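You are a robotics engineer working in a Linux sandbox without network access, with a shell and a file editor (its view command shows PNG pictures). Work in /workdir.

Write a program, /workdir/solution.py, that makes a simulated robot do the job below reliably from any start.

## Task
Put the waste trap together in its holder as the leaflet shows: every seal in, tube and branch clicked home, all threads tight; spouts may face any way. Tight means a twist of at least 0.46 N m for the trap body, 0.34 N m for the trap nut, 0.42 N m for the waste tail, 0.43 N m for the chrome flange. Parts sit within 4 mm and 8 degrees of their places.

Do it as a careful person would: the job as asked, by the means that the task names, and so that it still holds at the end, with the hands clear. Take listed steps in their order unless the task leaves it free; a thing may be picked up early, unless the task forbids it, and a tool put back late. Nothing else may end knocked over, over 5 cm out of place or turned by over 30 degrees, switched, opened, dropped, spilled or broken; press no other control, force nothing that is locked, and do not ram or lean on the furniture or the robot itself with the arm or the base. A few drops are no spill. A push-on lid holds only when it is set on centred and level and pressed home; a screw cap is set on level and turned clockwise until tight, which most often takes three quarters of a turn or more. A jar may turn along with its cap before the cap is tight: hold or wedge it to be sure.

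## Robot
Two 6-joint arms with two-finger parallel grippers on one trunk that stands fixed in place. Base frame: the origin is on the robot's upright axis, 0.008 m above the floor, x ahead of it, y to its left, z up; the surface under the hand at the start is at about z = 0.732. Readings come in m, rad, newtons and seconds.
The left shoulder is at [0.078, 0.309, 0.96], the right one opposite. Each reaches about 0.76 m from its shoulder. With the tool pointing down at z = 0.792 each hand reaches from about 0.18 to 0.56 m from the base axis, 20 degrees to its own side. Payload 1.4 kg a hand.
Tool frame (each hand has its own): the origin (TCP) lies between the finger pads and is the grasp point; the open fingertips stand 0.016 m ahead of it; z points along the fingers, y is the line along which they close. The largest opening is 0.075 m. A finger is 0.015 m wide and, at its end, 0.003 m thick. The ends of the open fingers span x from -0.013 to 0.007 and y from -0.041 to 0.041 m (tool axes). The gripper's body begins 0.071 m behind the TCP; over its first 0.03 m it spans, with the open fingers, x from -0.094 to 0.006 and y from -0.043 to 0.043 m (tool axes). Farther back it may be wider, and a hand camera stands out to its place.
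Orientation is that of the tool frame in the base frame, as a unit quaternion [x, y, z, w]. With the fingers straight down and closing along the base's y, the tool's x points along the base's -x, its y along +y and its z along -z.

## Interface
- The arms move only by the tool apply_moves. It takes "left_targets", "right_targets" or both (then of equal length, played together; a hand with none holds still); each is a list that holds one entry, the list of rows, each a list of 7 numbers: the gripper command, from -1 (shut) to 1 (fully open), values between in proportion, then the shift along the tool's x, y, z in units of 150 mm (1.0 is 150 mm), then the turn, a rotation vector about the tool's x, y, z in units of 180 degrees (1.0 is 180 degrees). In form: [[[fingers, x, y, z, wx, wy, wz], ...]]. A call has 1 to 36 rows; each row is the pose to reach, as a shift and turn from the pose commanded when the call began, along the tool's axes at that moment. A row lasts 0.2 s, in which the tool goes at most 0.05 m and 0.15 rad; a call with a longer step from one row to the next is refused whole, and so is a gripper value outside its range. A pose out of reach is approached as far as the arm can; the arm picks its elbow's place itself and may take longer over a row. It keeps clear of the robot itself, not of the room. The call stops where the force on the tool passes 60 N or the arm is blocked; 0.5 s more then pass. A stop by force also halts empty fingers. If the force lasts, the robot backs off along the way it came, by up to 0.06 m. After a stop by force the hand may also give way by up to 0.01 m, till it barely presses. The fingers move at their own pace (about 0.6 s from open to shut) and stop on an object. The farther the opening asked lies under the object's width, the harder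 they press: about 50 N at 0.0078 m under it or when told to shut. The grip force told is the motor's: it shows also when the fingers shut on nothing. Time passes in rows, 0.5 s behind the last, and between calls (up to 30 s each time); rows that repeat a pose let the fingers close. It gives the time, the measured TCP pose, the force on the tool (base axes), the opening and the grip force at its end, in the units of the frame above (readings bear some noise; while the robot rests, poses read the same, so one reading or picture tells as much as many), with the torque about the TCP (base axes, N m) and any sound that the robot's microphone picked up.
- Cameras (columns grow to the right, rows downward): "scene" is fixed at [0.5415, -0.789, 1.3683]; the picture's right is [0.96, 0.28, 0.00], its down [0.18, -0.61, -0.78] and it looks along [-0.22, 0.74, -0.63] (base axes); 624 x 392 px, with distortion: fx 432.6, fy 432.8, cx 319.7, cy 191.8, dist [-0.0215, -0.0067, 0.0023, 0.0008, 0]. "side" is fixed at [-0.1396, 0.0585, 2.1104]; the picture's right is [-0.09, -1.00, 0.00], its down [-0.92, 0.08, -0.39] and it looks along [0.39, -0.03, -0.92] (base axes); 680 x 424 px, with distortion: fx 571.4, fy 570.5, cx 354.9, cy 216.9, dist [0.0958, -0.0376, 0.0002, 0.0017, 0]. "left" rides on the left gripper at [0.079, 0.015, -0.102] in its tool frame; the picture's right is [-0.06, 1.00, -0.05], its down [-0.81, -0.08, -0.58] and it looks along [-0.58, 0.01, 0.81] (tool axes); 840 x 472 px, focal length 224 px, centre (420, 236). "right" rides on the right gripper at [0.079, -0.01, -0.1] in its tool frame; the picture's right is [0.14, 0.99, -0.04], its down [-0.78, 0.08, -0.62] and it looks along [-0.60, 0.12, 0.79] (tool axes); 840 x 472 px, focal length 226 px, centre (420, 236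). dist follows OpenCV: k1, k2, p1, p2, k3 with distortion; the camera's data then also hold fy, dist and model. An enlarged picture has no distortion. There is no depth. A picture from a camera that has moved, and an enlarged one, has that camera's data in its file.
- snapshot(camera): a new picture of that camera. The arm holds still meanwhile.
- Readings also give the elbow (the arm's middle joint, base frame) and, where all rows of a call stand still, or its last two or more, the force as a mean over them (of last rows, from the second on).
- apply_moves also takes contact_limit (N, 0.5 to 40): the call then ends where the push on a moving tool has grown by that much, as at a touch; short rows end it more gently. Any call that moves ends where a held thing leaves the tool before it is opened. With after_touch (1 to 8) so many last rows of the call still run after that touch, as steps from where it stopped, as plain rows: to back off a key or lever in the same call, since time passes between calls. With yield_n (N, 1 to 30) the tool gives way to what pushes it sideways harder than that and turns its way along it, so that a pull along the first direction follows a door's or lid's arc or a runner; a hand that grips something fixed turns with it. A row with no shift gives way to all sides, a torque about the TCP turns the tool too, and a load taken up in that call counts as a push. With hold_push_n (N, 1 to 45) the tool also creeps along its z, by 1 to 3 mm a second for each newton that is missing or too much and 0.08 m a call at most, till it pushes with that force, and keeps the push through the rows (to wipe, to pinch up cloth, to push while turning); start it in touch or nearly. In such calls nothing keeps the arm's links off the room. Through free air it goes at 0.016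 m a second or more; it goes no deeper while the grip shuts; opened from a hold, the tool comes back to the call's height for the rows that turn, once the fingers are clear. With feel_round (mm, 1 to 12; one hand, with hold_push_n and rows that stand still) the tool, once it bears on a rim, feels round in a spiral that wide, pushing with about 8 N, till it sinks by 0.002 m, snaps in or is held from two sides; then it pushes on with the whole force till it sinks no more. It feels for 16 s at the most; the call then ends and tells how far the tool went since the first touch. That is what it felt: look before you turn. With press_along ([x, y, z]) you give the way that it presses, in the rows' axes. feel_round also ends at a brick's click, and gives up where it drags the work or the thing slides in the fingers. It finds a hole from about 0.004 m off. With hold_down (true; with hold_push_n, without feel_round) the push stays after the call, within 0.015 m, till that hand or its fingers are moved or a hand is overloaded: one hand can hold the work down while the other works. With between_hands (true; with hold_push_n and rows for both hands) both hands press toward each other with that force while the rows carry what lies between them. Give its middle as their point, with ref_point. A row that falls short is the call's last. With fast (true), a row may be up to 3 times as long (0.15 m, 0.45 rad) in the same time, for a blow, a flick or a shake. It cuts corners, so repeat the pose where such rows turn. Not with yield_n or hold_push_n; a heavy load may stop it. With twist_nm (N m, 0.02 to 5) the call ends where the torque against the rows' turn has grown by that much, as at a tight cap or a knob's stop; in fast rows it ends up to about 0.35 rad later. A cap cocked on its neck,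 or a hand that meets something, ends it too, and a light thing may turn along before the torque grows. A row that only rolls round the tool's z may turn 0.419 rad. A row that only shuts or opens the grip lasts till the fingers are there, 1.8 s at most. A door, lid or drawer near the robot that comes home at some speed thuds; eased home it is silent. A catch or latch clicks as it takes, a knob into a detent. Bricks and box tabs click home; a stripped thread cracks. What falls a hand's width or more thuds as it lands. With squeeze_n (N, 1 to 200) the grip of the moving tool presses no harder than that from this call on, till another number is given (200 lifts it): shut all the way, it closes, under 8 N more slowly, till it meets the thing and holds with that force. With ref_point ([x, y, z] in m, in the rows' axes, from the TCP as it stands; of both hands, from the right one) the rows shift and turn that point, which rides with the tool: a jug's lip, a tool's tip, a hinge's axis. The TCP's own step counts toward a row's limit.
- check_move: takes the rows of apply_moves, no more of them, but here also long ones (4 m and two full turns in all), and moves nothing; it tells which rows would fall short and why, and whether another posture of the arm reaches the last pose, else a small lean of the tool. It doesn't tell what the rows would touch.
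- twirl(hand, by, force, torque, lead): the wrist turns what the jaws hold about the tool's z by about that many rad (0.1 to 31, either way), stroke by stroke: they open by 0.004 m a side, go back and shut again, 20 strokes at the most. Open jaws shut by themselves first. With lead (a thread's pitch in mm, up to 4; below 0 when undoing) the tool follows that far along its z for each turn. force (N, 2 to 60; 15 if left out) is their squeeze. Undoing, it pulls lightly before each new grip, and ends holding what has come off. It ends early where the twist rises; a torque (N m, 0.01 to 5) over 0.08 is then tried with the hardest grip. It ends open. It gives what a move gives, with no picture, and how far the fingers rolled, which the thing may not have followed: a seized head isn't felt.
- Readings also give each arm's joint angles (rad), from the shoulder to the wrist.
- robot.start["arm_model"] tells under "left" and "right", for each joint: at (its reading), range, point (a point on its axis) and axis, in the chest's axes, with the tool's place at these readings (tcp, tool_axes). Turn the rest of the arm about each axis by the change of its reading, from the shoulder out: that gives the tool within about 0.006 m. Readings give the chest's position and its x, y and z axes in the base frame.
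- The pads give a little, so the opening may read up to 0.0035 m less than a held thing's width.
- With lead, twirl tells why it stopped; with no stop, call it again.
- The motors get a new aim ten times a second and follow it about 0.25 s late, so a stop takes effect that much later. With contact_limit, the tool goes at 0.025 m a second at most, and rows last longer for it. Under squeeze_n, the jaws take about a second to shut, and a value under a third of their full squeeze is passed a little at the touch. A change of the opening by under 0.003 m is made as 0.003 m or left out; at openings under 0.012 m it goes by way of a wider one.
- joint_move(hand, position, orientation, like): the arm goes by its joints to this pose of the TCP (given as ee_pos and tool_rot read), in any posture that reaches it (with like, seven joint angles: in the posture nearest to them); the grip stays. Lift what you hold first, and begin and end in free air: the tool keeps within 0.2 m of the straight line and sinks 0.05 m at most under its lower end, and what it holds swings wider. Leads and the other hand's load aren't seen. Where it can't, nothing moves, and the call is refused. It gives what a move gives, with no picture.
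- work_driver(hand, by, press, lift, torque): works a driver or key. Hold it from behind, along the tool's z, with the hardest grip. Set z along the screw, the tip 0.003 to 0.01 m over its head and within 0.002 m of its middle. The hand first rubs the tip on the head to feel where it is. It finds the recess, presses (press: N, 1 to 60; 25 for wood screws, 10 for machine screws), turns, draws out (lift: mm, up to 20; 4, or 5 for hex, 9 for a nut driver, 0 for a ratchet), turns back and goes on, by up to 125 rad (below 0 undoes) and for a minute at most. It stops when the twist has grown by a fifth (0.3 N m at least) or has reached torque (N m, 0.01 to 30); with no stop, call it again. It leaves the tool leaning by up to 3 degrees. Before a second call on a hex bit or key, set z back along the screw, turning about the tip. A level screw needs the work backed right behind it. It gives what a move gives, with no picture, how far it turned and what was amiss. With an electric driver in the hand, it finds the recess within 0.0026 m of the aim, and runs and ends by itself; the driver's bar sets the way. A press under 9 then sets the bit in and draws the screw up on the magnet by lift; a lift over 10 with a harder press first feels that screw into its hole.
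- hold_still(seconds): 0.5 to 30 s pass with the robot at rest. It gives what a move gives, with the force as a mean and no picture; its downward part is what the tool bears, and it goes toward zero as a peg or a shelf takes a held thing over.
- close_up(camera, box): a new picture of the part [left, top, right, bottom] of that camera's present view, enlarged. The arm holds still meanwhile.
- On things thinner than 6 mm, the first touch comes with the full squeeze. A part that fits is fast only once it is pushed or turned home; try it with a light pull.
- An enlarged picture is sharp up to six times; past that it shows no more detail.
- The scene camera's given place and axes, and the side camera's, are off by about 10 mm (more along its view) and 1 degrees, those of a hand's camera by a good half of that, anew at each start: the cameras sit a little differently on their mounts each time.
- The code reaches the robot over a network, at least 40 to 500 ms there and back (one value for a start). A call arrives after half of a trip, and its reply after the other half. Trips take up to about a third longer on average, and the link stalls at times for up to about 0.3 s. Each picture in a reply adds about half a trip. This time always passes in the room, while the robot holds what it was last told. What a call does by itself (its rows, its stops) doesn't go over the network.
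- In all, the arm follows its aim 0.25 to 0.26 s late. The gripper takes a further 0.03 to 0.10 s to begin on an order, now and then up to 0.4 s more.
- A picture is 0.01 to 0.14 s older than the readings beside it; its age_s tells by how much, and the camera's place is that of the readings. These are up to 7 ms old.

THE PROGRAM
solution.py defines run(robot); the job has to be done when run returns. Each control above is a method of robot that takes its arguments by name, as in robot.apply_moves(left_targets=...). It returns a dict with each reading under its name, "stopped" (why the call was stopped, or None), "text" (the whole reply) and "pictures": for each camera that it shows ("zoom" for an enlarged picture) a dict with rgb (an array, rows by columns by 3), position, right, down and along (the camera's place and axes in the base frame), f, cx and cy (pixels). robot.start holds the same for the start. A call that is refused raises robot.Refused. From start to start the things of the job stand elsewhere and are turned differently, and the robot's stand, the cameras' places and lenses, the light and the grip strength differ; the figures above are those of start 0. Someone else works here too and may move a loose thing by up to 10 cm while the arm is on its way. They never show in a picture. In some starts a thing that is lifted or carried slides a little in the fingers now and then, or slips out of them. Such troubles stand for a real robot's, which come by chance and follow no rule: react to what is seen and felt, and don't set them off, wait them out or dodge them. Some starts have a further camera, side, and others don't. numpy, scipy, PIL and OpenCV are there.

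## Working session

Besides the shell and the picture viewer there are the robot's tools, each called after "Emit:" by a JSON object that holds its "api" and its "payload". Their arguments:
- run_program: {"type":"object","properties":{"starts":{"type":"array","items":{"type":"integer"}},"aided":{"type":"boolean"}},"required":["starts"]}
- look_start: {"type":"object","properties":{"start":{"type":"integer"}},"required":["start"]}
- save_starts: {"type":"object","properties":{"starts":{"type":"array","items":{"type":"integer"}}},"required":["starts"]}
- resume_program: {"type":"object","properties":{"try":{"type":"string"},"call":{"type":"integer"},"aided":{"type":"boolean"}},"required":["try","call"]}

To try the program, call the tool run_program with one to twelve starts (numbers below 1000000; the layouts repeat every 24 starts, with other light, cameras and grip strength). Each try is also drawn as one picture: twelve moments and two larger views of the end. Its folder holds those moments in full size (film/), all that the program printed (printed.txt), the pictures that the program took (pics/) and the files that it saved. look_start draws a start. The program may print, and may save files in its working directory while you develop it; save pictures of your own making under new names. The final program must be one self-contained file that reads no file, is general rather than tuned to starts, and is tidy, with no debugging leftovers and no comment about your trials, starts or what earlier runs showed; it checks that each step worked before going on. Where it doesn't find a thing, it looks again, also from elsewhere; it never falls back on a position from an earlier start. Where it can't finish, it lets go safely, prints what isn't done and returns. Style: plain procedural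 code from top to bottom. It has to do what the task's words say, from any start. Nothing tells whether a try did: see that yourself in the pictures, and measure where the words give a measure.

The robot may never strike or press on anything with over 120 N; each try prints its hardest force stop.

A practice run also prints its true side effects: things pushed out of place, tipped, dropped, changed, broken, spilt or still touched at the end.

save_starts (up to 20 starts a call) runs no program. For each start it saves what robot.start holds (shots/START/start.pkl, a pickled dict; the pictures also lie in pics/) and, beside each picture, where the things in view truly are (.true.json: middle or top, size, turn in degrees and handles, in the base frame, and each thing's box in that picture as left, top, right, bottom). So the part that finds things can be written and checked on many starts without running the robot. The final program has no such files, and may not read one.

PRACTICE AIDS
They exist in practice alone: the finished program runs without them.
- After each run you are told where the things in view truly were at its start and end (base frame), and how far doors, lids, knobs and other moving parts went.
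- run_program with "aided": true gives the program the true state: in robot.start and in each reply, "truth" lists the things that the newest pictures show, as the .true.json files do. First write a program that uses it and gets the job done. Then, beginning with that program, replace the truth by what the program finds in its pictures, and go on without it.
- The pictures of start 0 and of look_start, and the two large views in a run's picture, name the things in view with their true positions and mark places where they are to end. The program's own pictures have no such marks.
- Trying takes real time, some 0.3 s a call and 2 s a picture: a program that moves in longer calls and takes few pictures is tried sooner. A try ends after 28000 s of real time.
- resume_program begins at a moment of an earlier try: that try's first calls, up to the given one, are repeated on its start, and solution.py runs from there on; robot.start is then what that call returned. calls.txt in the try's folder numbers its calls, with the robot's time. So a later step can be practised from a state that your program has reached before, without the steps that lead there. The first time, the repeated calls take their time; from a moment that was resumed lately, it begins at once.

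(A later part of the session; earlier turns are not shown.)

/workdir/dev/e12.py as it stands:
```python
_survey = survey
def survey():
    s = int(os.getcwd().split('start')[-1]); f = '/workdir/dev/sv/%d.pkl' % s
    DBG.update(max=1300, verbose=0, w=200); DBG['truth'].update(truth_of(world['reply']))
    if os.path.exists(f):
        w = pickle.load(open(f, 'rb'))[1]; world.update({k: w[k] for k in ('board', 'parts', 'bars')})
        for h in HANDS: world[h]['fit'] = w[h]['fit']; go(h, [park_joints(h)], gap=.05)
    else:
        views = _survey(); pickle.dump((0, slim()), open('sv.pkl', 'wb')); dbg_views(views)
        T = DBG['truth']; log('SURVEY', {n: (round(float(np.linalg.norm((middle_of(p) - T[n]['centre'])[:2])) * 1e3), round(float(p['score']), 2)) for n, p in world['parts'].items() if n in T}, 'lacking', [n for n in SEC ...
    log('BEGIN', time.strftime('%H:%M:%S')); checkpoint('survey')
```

```bash
cd /workdir && cat dev/lg.sh && wc -l src/*.py dev/dbg.py dev/e12.py && ls runs | tail -15
```

```text
#!/bin/sh
# lg.sh run [pattern]
grep -v -e '  settle' -e '(dbg)' -e CHECK -e '^$' -e '^\[.stops' /workdir/runs/$1/log.txt | sed -e 's/\.0\b//g' -e 's/, / /g' -e 's/cup tilt/ct/' -e "s/\['stops so far: [0-9]*'\]//" -e 's/ a-q \[[^]]*\]//' | grep -E "${2:-.}" | cut -c1-${3:-130}
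    92 src/a_kin.py
   252 src/b_arm.py
    59 src/d_shape.py
   242 src/e_fit.py
   120 src/f_cal.py
   246 src/g_find.py
   232 src/h_plan.py
    79 src/i_survey.py
   236 src/j_work.py
   345 src/k_fit.py
    15 src/z_main.py
    94 dev/dbg.py
    11 dev/e12.py
  2023 total
028_start1
028_start2
028_start3
028_start5
029_start1
031_start0
031_start1
031_start12
031_start13
031_start14
031_start15
031_start16
031_start2
031_start3
031_start5
```

```bash
cd /workdir && cat src/j_work.py src/k_fit.py src/z_main.py
```

```text
# ---------------------------------------------------------------- picking up and putting down

def nearby(part):
    return [other for name, other in world["parts"].items()
            if name != part["name"] and np.linalg.norm(other["foot"] - part["foot"]) < 0.13]


def held_part(hand):
    position, axes = true_pose(hand)
    return moved(world[hand]["load"], position, turn_vector(axes), np.zeros(3))


def as_load(hand, part):
    position, axes = true_pose(hand)
    return moved(part, -position, turn_vector(axes.T), position)


def grips(hand, name):
    """Whether the fingers stand as far apart as the part is wide."""
    width = GRIPS[name][1]
    return max(width - 5 * MM, 1 * MM) < reading(hand, "finger_gap") < width + 2.5 * MM


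def check_hold(hand):
    load = world[hand]["load"]
    if load and world[hand]["gap"] == 0 and not grips(hand, load["name"]):
        if world["reply"]["stopped"] or reading(hand, "finger_gap") < 1.2 * MM:
            world["missing"].add(load["name"])
            let_go(hand, held_part(hand))
            raise RuntimeError(f"the {load['name']} slipped out of the fingers")


def shown_in(view, points, others):
    """Which points are in the picture and hidden neither by the hand nor by the other parts."""
    sight = points + np.arange(1, 90, 1.5)[:, None, None] * MM * unit(view["place"] - points)
    shown = in_picture(view, points) & ~behind_hand(view, points)
    for other in others:
        shown &= ~inside_part(other, sight).any(0)
    return shown


def colour_share(part, view, others=()):
    """The share of a part, as far as it is not hidden, that shows its colour in a view."""
    points = points_within(part)
    points = points[shown_in(view, points, others)]
    return float(np.mean(colour_match(part["name"], [view], points) > 0.03)) if len(points) > 8 else 0.0


def behind_neck(view, points, rim, radius):
    """Which points an upright neck hides, and which lie inside it."""
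    start, way = points - rim, view["place"] - points
    a, b = (way[..., :2] ** 2).sum(-1), (start * way)[..., :2].sum(-1)
    c = (start[..., :2] ** 2).sum(-1) - radius ** 2
    entry = (-b - np.sqrt(np.maximum(b * b - a * c, 0))) / a
    return (b * b > a * c) & (entry > 0) & (start[..., 2] + entry * way[..., 2] < 0), (c < -2 * MM * radius) & (start[..., 2] < 0)


def locate_ring(part, view, others, shift=3 * MM, tilt=9 * DEG):
    """Find a ring near a guessed pose by its colour, then by its edges. Returns it and how well it stands out, from 0 to 1."""
    name, corners, (first, second) = part["name"], section(part["name"]), across_axes(part["axis"])
    outward, angles = np.sign(corners - corners.mean(0)), np.arange(36)[:, None] * np.pi / 18
    local = np.array([radius * (np.cos(angles) * first + np.sin(angles) * second) + (height - height_of(name) / 2) * part["axis"]
                      for radius, height in np.r_[corners - 0.5 * MM * outward, corners + 0.9 * MM * outward]]).reshape(-1, 3)
    weights, rng = np.repeat([1.0, -0.7], len(local) // 2), np.random.default_rng(0)
    match = likeness(name, cv2.GaussianBlur(view["rgb"], (0, 0), 1))
    level = 0.4 * np.percentile(sample(view, match, middle_of(part) + local + rng.normal(0, shift, (20, 1, 3))), 92) + 0.02
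    match = np.float32(np.tanh(2 * np.log(match / level + 1e-6))) * ~finger_mask(view)
    spread = np.array([shift] * 3 + [tilt] * 2)
    best = rng.normal(size=(1200, 5))
    for blur, count in zip(np.geomspace(1.2, 0.25, 9), [1200] + [300] * 8):
        poses = best[rng.integers(len(best), size=count)] + rng.multivariate_normal(np.zeros(5), 0.5 * np.cov(best.T), count)
        rotations = (poses * spread)[:, 3:] @ [first, second]
        points = middle_of(part) + shift * poses[:, None, :3] + local @ turn(-rotations)
        seen = sample(view, cv2.GaussianBlur(match, (0, 0), blur * MM * pixels_per_metre(view, part["foot"])), points)
        hidden, inside = behind_neck(view, points, rim_for(name), (BORES[name] - 0.6) * MM)
        seen = np.where(inside, -1.0 * (weights > 0), seen * ~hidden)
        order = np.argsort(0.8 * (poses ** 2).sum(1) - seen @ weights)[:25]
        best = poses[order]
    own = seen[order[0]][weights > 0]
    part = moved(part, shift * best[:8, :3].mean(0), rotations[order[:8]].mean(0))
    (part,), _ = refine([part], [view], others, 1 * MM, 2 * DEG, reaches=(0.8, 0.5, 0.4))
    return part, own.sum() / (np.abs(own).sum() + 10)


def see_part(hand, name):
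    """Measure a loose part from near by; false if it is not where it was."""
    part, others = world["parts"][name], nearby(world["parts"][name])
    view, share = look(hand, box_around(part, 0.016)), 0.0
    if not (name in RINGS and over_trap(part)):
        (part,), share = measure([part], view, others, 0.014, 0.014, 4 * DEG)
        (part,), share = refine([part], [view], others, tilt_spread=4 * DEG)
    if name in RINGS and share < 0.55:
        part, share = max((part, share), locate_ring(part, view, others), key=lambda result: result[1])
    if share < 0.3 or (share < 0.65 and colour_share(part, view, others) < 0.5):
        return False
    world["parts"][name] = part
    return True


def see_load(hand, view, others=()):
    """Measure where the held part sits in the fingers."""
    held = held_part(hand)
    if held["name"] in RINGS:
        held, share = locate_ring(held, view, others)
    else:
        (slid,), slid_share = measure([held], view, others, tilt_spread=4 * DEG)
        (held,), share = refine([held], [view], others, tilt_spread=4 * DEG)
        held, share = (slid, slid_share) if slid_share > share + 0.05 else (held, share)
    if share > 0.25:
        world[hand]["load"] = as_load(hand, held)


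def tips_under(load):
    """How far the fingertips reach below a held part's foot."""
    return ((load["foot"] - FINGER_OUTLINE[3:5]) @ load["axis"]).max()


def pick(hand, load):
    """Take a loose part into the given hold, and lift it unless it is already started on the trap."""
    name = load["name"]
    take_turn(hand)
    for looked in range(4):
        cost, pose, spin = best_grasp(hand, load, world["parts"][name])
        if cost == np.inf:
            raise RuntimeError(f"the {name} cannot be gripped as planned")
        hover = joints_holding(hand, load, pose["foot"] + hover_height(pose) * UP, spin, pose["axis"])
        if looked == 3 or (looked and is_at(hand, hover, 16, 16) and np.abs(hover - true_joints(hand))[4:].max() < 18 * DEG):
            break
        travel(hand, hover, opening_for(name), rest=1)
        if not see_part(hand, name):
            world["missing"].add(name)
            raise RuntimeError(f"the {name} is not where it was")
    off_bar = name in RINGS and (pose["foot"][2] < board_height() + BAR_HEIGHT / 2 or over_trap(pose))
    lowest = max(tips_under(load) - 0.5 * MM, 0) * off_bar
    path = [joints_holding(hand, load, pose["foot"] + (lowest + height) * UP, spin, pose["axis"])
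            for height in (hover_height(pose) - 0.015, 0.008, 0.004, 0.002, 0)]
    go(hand, path[:-1], speed=0.4)
    settle(hand, path[-1], 1.8, 0.8 if name in RUBBER else 1.5, 6)
    if is_at(hand, path[-1], 4, 2 if name in RINGS else 4):
        command(hand, [], grip=0)
    if world[hand]["gap"] or not grips(hand, name):
        rise(hand, 0.03, grip=opening_for(name))
        raise RuntimeError(f"the grasp missed the {name}")
    axes = true_pose(hand)[1]
    world[hand]["load"] = dict(load, spout=world["parts"].pop(name)["spout"] @ axes,
                               foot=load["foot"] + (miss(hand, path[-1]) - lowest * UP) @ axes * [1, 0, 1])
    if not is_started(pose):
        go(hand, [path[1], hover], speed=0.5)
        see_load(hand, look(hand, box_around(held_part(hand), 0.012)))


def let_go(hand, part):
    world[hand]["load"], world["parts"][part["name"]] = None, part
    rise(hand, hover_height(part), grip=opening_for(part["name"]))


def free_spots(hand, name):
    """Places on the board with room for a part, the handiest first."""
    board = world["board"]
    spots = board["centre"] + np.reshape(np.mgrid[-0.13:0.11:0.02, -0.32:0.33:0.02, 0:1].T, (-1, 3)) @ board["axes"].T
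    room = room_distance(spots + 0.01 * UP, [name]) - (SPOUTS[name][2] if name in SPOUTS else radius_of(name))
    worth = np.minimum(room, 0.035)
    for user in (hand, nearest_hand(world["parts"]["trap cup"]["foot"])):
        worth -= 0.8 * (np.linalg.norm((spots - shoulder(user))[:, :2], axis=1) - 0.45) ** 2
    chosen = []
    for index in np.argsort(-worth):
        if room[index] > 0.008 and all(np.linalg.norm(spots[index] - spot) > 0.035 for spot in chosen):
            chosen.append(spots[index])
    return chosen[:10]


def best_place(hand, load, lying=False):
    """Cost, pose and spin of the best way to put a held part on the board."""
    name, options = load["name"], [(np.inf, None, 0.0)]
    for rank, spot in enumerate(free_spots(hand, name)):
        out = unit((spot - shoulder(hand)) * [1, 1, 0])
        for axis in (out, -out) if lying else (UP,):
            pose = solid(name, spot + lying * (radius_of(name) * UP - height_of(name) / 2 * axis), axis)
            cost, spin = best_spin(hand, load, pose["foot"], 0.03, axis, carried=True)
            options.append((cost + 0.05 * rank, pose, spin))
    return min(options, key=lambda option: option[0])


def put_down(hand):
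    """Stand the held part on a free spot of the board, or lay it there."""
    load = world[hand]["load"]
    cost, pose, spin = best_place(hand, load)
    if cost == np.inf:
        cost, pose, spin = best_place(hand, load, lying=True)
    if cost == np.inf:
        raise RuntimeError(f"there is no place to put the {load['name']} down")

    def at(height):
        return joints_holding(hand, world[hand]["load"], pose["foot"] + height * MM * UP, spin, pose["axis"])

    travel(hand, at(30))
    see_load(hand, look(hand, box_around(held_part(hand), 0.012)))
    for height in range(8, -21, -4):
        go(hand, [at(height + 3), at(height + 1), at(height)], speed=0.3)
        if (held_part(hand)["foot"] - pose["foot"])[2] > (height + 4) * MM and reading(hand, "ft_force")[2] > 1:
            break
    go(hand, [true_joints(hand)])
    part = held_part(hand)
    let_go(hand, dict(pose, foot=part["foot"], spout=part["spout"]))


def plan_relay(part):
    """The cheapest way to bring a part to a handier place, standing if that can be: cost, hand and hold."""
    options = [(np.inf, None, None)]
    for hand in HANDS:
        for load in ways_to_hold(part["name"], LEANS):
            cost = best_grasp(hand, load, part)[0] + 2 * max(abs(load["lean"]) / DEG - 45, 0) / 45
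            if cost < min(options, key=lambda option: option[0])[0]:
                placing = best_place(hand, load)[0]
                options.append((cost + (placing if placing < np.inf else 10 + best_place(hand, load, lying=True)[0]), hand, load))
    return min(options, key=lambda option: option[0])


def fetch(name):
    """Take a part into a hold in which it can be fitted, if need be by way of a handier place. Returns the hand."""
    for _ in range(4):
        cost, hand, load = plan_fitting(world["parts"][name])
        direct = cost < 4.5 or is_started(world["parts"][name])
        if not direct:
            relay = plan_relay(world["parts"][name])
            direct = cost < relay[0] + 2
            cost, hand, load = (cost, hand, load) if direct else relay
        if cost == np.inf:
            raise RuntimeError(f"the {name} is out of reach")
        pick(hand, load)
        if direct and not (name in RUBBER and tips_under(world[hand]["load"]) > 5 * MM):
            return hand
        put_down(hand)
    raise RuntimeError(f"the {name} did not come into a useful hold")


# ---------------------------------------------------------------- the growing trap

def stack():
    return [world["parts"][name] for name in world["fitted"]]


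def stack_axis():
    return world["parts"]["trap cup"]["axis"]


def rim_for(name):
    """The middle of the rim over or into which a part goes."""
    base = world["parts"][SEATS[name][0]]
    return base["foot"] + height_of(base["name"]) * base["axis"]


def seated(name, short=0.0):
    """A part as it stands when it is home, or short of that."""
    return solid(name, rim_for(name) + (short - SEATS[name][1] * MM) * stack_axis(), stack_axis())


def upper_stack():
    top = max(box_around(part, 0)[:, 2].max() for part in stack())
    return [part for part in stack() if middle_of(part)[2] > top - 0.085]


def see_stack(view, others=()):
    """Measure where the trap stands for the hand that looks, and how it leans in its holder."""
    upper = upper_stack()
    top, pivot = upper[-1], middle_of(upper[-1])
    righted = [moved(part, 0, 0.5 * np.cross(stack_axis(), UP), pivot) for part in upper]
    found, share = measure(righted, view, others, 12 * MM, 10 * MM, 1 * DEG)
    if share > 0.25:
        for part in stack():
            world["parts"][part["name"]] = moved(part, middle_of(found[-1]) - pivot, np.cross(top["axis"], found[-1]["axis"]), pivot)


def look_at_joint(hand, part):
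    return look(hand, np.r_[box_around(part, 0.01), box_around(solid("trap cup", rim_for(part["name"]) - 0.055 * UP), 0.01)])


def off_rim(part):
    """How many millimetres a part's mouth is beside the trap's axis, and how many over its rim."""
    offset = (part["foot"] + MOUTHS.get(part["name"], 0) * part["axis"] - rim_for(part["name"])) / MM
    return np.linalg.norm(np.cross(offset, stack_axis())), offset @ stack_axis()


def askew(part):
    return np.arccos(np.clip(part["axis"] @ stack_axis(), -1, 1))


def is_started(part):
    """Whether a rigid part is past its rim."""
    aside, height = off_rim(part)
    return part["name"] not in RUBBER and aside < 8 and height < -3.5 and askew(part) < 10 * DEG


def see_joint(hand):
    """Measure the held part and the trap in one picture."""
    view = look_at_joint(hand, held_part(hand))
    see_load(hand, view, upper_stack())
    see_stack(view, [held_part(hand)])


def facing_spin(hand):
    """The spin at which the tool points at the trap the way the arm does."""
    return np.arctan2(*(world["parts"]["trap cup"]["foot"] - shoulder(hand))[1::-1])


def spin_of(hand):
    closing = true_pose(hand)[1][:, 1]
    return facing_spin(hand) + (np.arctan2(-closing[0], closing[1]) - facing_spin(hand) + np.pi) % (2 * np.pi) - np.pi


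def spin_range(hand, load):
    """The spins between which a hand can turn a part on its seat."""
    spins = facing_spin(hand) + np.arange(-90, 91, 5) * DEG
    q = joints_holding(hand, load, seated(load["name"], 3 * MM)["foot"], spins)
    free = (joint_room(q) > 0.16) & (q[:, 2] > 0.75) & (clearance(hand, q, FULL_GAP, None, [load["name"], *world["fitted"]]) > 6 * MM)
    runs, count = ndimage.label(free)
    spins = spins[runs == 1 + np.bincount(runs)[1:].argmax()] if count else spins[18:19]
    return spins[0], spins[-1]


def fitting_spin(hand, load):
    """Cost and spin of the best way to hold a part from over the trap down to its seat."""
    name, turns = load["name"], np.arange(-60, 61, 6) * DEG
    feet = np.linspace(seated(name)["foot"], rim_for(name) + 0.04 * UP, 3)[:, None]
    q = joints_holding(hand, load, feet, facing_spin(hand) + turns)
    cost = strain(hand, q, opening_for(name), None, (name, *world["fitted"])).max(0) + 4 * turns ** 2
    return cost.min(), facing_spin(hand) + turns[cost.argmin()]


def plan_fitting(part):
    """The best way to carry a part from where it stands onto the trap: cost beyond that of the best hold, hand and hold."""
    name, options, least = part["name"], [(np.inf, None, None)], 100.0
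    for hand in HANDS:
        for load in ways_to_hold(name, LEANS[(LEANS >= 0) & (LEANS <= 60)]) if part["axis"][2] > 0.7 else []:
            cost = fitting_spin(hand, load)[0] + (load["lean"] / (30 * DEG) - 0.5) ** 2
            if name in TIGHT and cost < np.inf:
                cost += (50 * DEG / (np.ptp(spin_range(hand, load)) + 0.01)) ** 2
            least = min(least, cost)
            options.append((cost + best_grasp(hand, load, part)[0] if cost < np.inf else cost, hand, load))
    cost, hand, load = min(options, key=lambda option: option[0])
    return cost - least, hand, load


def over_rim(hand, spin, low, offset, height, tilt=0.0):
    """Joint angles that hold the load's mouth over the rim, tilted down to the side low and shifted that way, in mm."""
    load = world[hand]["load"]
    axis = unit(stack_axis() + np.tan(tilt) * low)
    mouth = rim_for(load["name"]) + MM * (offset * low + height * stack_axis())
    return joints_holding(hand, load, mouth - MOUTHS.get(load["name"], 0) * axis, spin, axis)


def line_up(hand, goal, sideways=1.5, upward=3.0):
    """Bring the load to a goal over the trap, looking until the picture agrees."""
    for _ in range(3):
        settle(hand, goal(), 0.8 * sideways, 0.8 * upward)
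        see_joint(hand)
        if is_at(hand, goal(), sideways, upward):
            break


# ---------------------------------------------------------------- setting a part on

def press_down(hand, depth, hardest):
    """Lower the load to a depth (mm) under the rim, twisting a little and pressing harder while it sticks."""
    spin, height, push = spin_of(hand), off_rim(held_part(hand))[1], 0.0
    for step in range(20):
        if height < 1.5 - depth or push > hardest or clicked():
            break
        aim = max(height - 7, -depth - 1)
        go(hand, [over_rim(hand, spin + 3 * DEG * (-1) ** step, UP, 0, (height + aim) / 2), over_rim(hand, spin, UP, 0, aim)], push)
        height = off_rim(held_part(hand))[1]
        log('    press aim %.1f at %.1f aside %.1f push %.1f' % (aim, height, off_rim(held_part(hand))[0], push), r1(reading(hand, 'ft_force')), rel(world[hand]['load']['name']))
        push = max(0.0, push + 0.27 * (height - aim))
    if push > 2:
        go(hand, [over_rim(hand, spin, UP, 0, height)] * 2, [push / 2, 0])


def set_on(hand):
    """Start the held part on its rim: tilted, with one edge first, then drawn home and righted.

    A seal that still hangs on the rim is first pressed over it with the level part.
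    """
    name = world[hand]["load"]["name"]
    spin = fitting_spin(hand, world[hand]["load"])[1]
    side, skirt = -1 if name in GOES_INSIDE else 1, MOUTHS.get(name, 0) / MM
    on_seal = world["fitted"][-1] in RUBBER and name not in GOES_INSIDE

    def at(offset, height, tilt=1.0):
        return over_rim(hand, spin, -heading(spin), side * offset, height, tilt * min(3.7 / BORES[name], 13 * DEG))

    travel(hand, at(0, 30, 0) if on_seal else at(3.5, 28 + skirt), rest=1)
    see_joint(hand)
    if skirt:
        go(hand, [at(3.5, height + skirt) for height in (18, 13, 11, 10)], speed=0.5)
        line_up(hand, lambda: at(3.5, 10 + skirt), 2.5, 5)
    for attempt in range(6):
        if on_seal and attempt == 0:
            go(hand, [at(0, height, 0) for height in (18, 13, 11, 10)], speed=0.5)
            line_up(hand, lambda: at(0, 10, 0), 1.2)
            settle(hand, at(0, 4, 0), 1.0, 2.5, 2)
        else:
            go(hand, [at(3.5, height) for height in (16, 11, 9, 8)], speed=0.5)
            line_up(hand, lambda: at(3.5, 8))
            settle(hand, at(3.5, -0.5), 1.5, 1.3)
            pull = 3 + attempt / 2
            go(hand, [at(1.5, -1.5), at(-1, -2), at(-pull, -2.5), at(-pull, -2.5)])
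            go(hand, [at(-pull, -4 - step / 2, 1 - step / 7) for step in range(8)] + [at(-1, -8, 0), at(0, -9, 0)])
        press_down(hand, 6, 8 if on_seal else 3)
        see_load(hand, look_at_joint(hand, held_part(hand)), upper_stack())
        log('#%d started?' % DBG['n'], attempt, r1(off_rim(held_part(hand))), 'askew %.0f' % (askew(held_part(hand)) / DEG), rel(name), rel(world['fitted'][-1]))
        if is_started(held_part(hand)):
            return
        go(hand, [at(0, 4, 0), at(0, 16, 0)], speed=0.5)
    rise(hand, 0.02 + skirt * MM)
    raise RuntimeError(f"the {name} would not start on the {SEATS[name][0]}")


def hook_seal(hand):
    """Hook the far side of a seal that is held by its wall over the rim, and draw it on."""
    load = world[hand]["load"]
    name, spin = load["name"], fitting_spin(hand, load)[1]
    low, drop = load["side"] * heading(spin + np.pi / 2), max(6.5, tips_under(load) / MM + 4.5)

    def at(offset, far_side):
        return over_rim(hand, spin, low, offset, far_side + drop / 2, drop / (2 * BORES[name]))

    travel(hand, at(1.5, 24), rest=1)
    see_joint(hand)
    for _ in range(4):
        go(hand, [at(1.5, height) for height in (12, 8, 6, 5)], speed=0.5)
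        line_up(hand, lambda: at(1.5, 3), 1.0, 2.0)
        line_up(hand, lambda: at(1.5, -2), 1.0, 1.3)
        lowest = max(tips_under(world[hand]["load"]) / MM, -1) - drop
        go(hand, [at(-0.8, -2.5), at(-0.8, -2.5), at(-0.8, lowest)])
        see_joint(hand)
        aside, height = off_rim(held_part(hand))
        if aside < 1.5 and height < 1.5:
            break


def see_on_trap(hand, name):
    """Look for a part between its rim and its seat; false if it is not there."""
    view = look_at_joint(hand, seated(name, SEATS[name][1] * MM))
    see_stack(view, [] if name in RINGS else [seated(name)])
    found = []
    for short in np.arange(0, SEATS[name][1] + 4, 7) * MM:
        if name in RINGS:
            found.append(locate_ring(seated(name, short), view, upper_stack()))
        else:
            (part,), share = measure([seated(name, short)], view, upper_stack(), 5 * MM, 3 * MM, 3 * DEG)
            found.append((part, share * colour_share(part, view, upper_stack())))
    part, score = max(found, key=lambda result: result[1])
    log('#%d on trap' % DBG['n'], name, [(r1(off_rim(p)), round(askew(p) / DEG), round(float(s), 2)) for p, s in sorted(found, key=lambda r: -r[1])[:2]], rel(name))
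    world["parts"][name] = part
    (world["missing"].discard if score > 0.25 else world["missing"].add)(name)
    return score > 0.25


def sits_well(part):
    """Whether a part is in its place; a ring or the collar need only be on its neck, for the next part takes it along."""
    name, (aside, height) = part["name"], off_rim(part)
    if name in RUBBER:
        return aside < (2.2 if height > -5 else 5) and height < 2 and askew(part) < 16 * DEG
    if name in (*RINGS, "overflow collar"):
        return aside < 5 and height < -5
    return np.linalg.norm(middle_of(part) - middle_of(seated(name))) < 4 * MM and askew(part) < 7 * DEG


# ---------------------------------------------------------------- clicks and threads

def click_home(hand):
    """Press on the held part, harder and harder and in the end with some twisting, until it clicks."""
    spin, height, push = spin_of(hand), off_rim(held_part(hand))[1], 0
    while not clicked() and push < 28:
        twists = np.array([5, -5, 0]) * DEG * (push > 12)
        go(hand, over_rim(hand, spin + twists, UP, 0, height), push + np.array([2, 4, 4]))
        push += 4
        log('    click push', push, r1(reading(hand, 'ft_force')), rel(world[hand]['load']['name']))
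    go(hand, [over_rim(hand, spin, UP, 0, height)] * 4, push * np.array([0.7, 0.4, 0.15, 0]))
    if not clicked():
        raise RuntimeError(f"the {world[hand]['load']['name']} did not click")


def twist_on(hand, centre):
    """The torque with which the hand twists something clockwise about an upright axis."""
    return float((reading(hand, "ft_torque") + np.cross(true_pose(hand)[0] - centre, reading(hand, "ft_force")))[2])


def screw_home(hand):
    """Turn the held part clockwise, stroke by stroke, until it is tight. Returns how far it was turned."""
    name = world[hand]["load"]["name"]
    hold = as_held(name, world[hand]["load"]["lean"])
    first, last = spin_range(hand, hold)
    wanted, turned = TIGHT[name] + 0.35, 0.0

    def arc(end, step):
        spins = np.linspace(spin_of(hand), end, 2 + int(abs(end - spin_of(hand)) / (step * DEG)))[1:]
        return joints_holding(hand, world[hand]["load"], seated(name, THREAD_LENGTH * max(1 - turned / THREAD_TURN, 0))["foot"], spins)

    def regrip(end):
        world[hand]["load"] = hold
        path = arc(end, 7)
        go(hand, path, grip=opening_for(name))
        settle(hand, path[-1], 2.5, 2.5, 2)

    while turned < 2.5 * THREAD_TURN:
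        start, path = spin_of(hand), arc(first, 7 if turned + spin_of(hand) - first < 0.75 * THREAD_TURN else 4.5)
        push = 4 if turned < 1.2 * THREAD_TURN else 9
        stopped = go(hand, [*path, path[-1]], [push] * len(path) + [0], grip=0, twist_nm=0.3)
        turned += max(start - spin_of(hand), 20 * DEG)
        log('  stroke %d..%d turned %d twist %.2f' % (start / DEG, spin_of(hand) / DEG, turned / DEG, twist_on(hand, rim_for(name))), r1(reading(hand, 'ft_force')), r1(reading(hand, 'finger_gap'), 1e3), 'STOP' if stopped else '', rel(name), yaws())
        if stopped or twist_on(hand, rim_for(name)) > 0.4:
            regrip(min(last, (first + last) / 2 + 20 * DEG))
            command(hand, [], grip=0)
            start, twist = spin_of(hand), 0.0
            for _ in range(12):
                go(hand, arc(spin_of(hand) - 3.5 * DEG, 2), 4, twist)
                twist = max(twist_on(hand, rim_for(name)), 0)
                log('    proof %.1f %.2f' % (spin_of(hand) / DEG, twist), r1(reading(hand, 'ft_force')), rel(name), yaws())
                if twist > wanted or spin_of(hand) < first:
                    break
            go(hand, [*arc(spin_of(hand), 2)] * 2, [2, 0], [twist / 2, 0])
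            turned += max(start - spin_of(hand), 0)
            if twist > wanted:
                return turned
        regrip(last)
    command(hand, [], grip=0)
    raise RuntimeError(f"the {name} does not get tight")


# ---------------------------------------------------------------- the job

def attach(hand):
    """Fit the held part to the trap, let go of it and check that it sits in its place."""
    name, world["heard"] = world[hand]["load"]["name"], ""
    if name in RUBBER:
        hook_seal(hand)
    else:
        if not is_started(held_part(hand)):
            set_on(hand)
        short = THREAD_LENGTH if name in TIGHT else max(tips_under(world[hand]["load"]) + 1.5 * MM, 0)
        press_down(hand, SEATS[name][1] - (MOUTHS.get(name, 0) + short) / MM, 10)
        world["parts"].update({below: seated(below) for below in world["fitted"][1:]})
    if name in CLICKS:
        click_home(hand)
    felt_home = name in CLICKS or (name in TIGHT and screw_home(hand) > 0.8 * THREAD_TURN)
    let_go(hand, seated(name))
    if not felt_home and not (see_on_trap(hand, name) and sits_well(world["parts"][name])):
        raise RuntimeError(f"the {name} does not sit in its place")


def free_hands():
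    """Let go safely of whatever is held."""
    for hand in (hand for hand in HANDS if world[hand]["load"]):
        if is_started(held_part(hand)):
            let_go(hand, held_part(hand))
        else:
            put_down(hand)


def fit(name):
    """Find, fetch and attach a part, trying again after a mishap."""
    patience = world["reply"]["time_s"] + 600
    for _ in range(8):
        try:
            free_hands()
            if name in world["missing"] or name not in world["parts"]:
                search(name)
            if name in (*TIGHT, *CLICKS) or not sits_well(world["parts"][name]):
                attach(fetch(name))
            if name not in RUBBER:
                world["parts"][name] = seated(name)
            world["fitted"].append(name)
            return
        except (RuntimeError, world["robot"].Refused) as trouble:
            print(f"Mishap: {trouble}.")
        if world["reply"]["time_s"] > patience:
            break
    raise RuntimeError(f"the {name} could not be fitted")


def run(robot):
    wake(robot)
    try:
        survey()
        for name in SEATS:
            fit(name)
        print("The trap is put together.")
    except (RuntimeError, robot.Refused) as trouble:
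        print(f"Stopped: {trouble}. Not done: {', '.join(name for name in SEATS if name not in world['fitted'])}.")
    if "parts" in world:
        free_hands()
        for hand in HANDS:
            park(hand)
```

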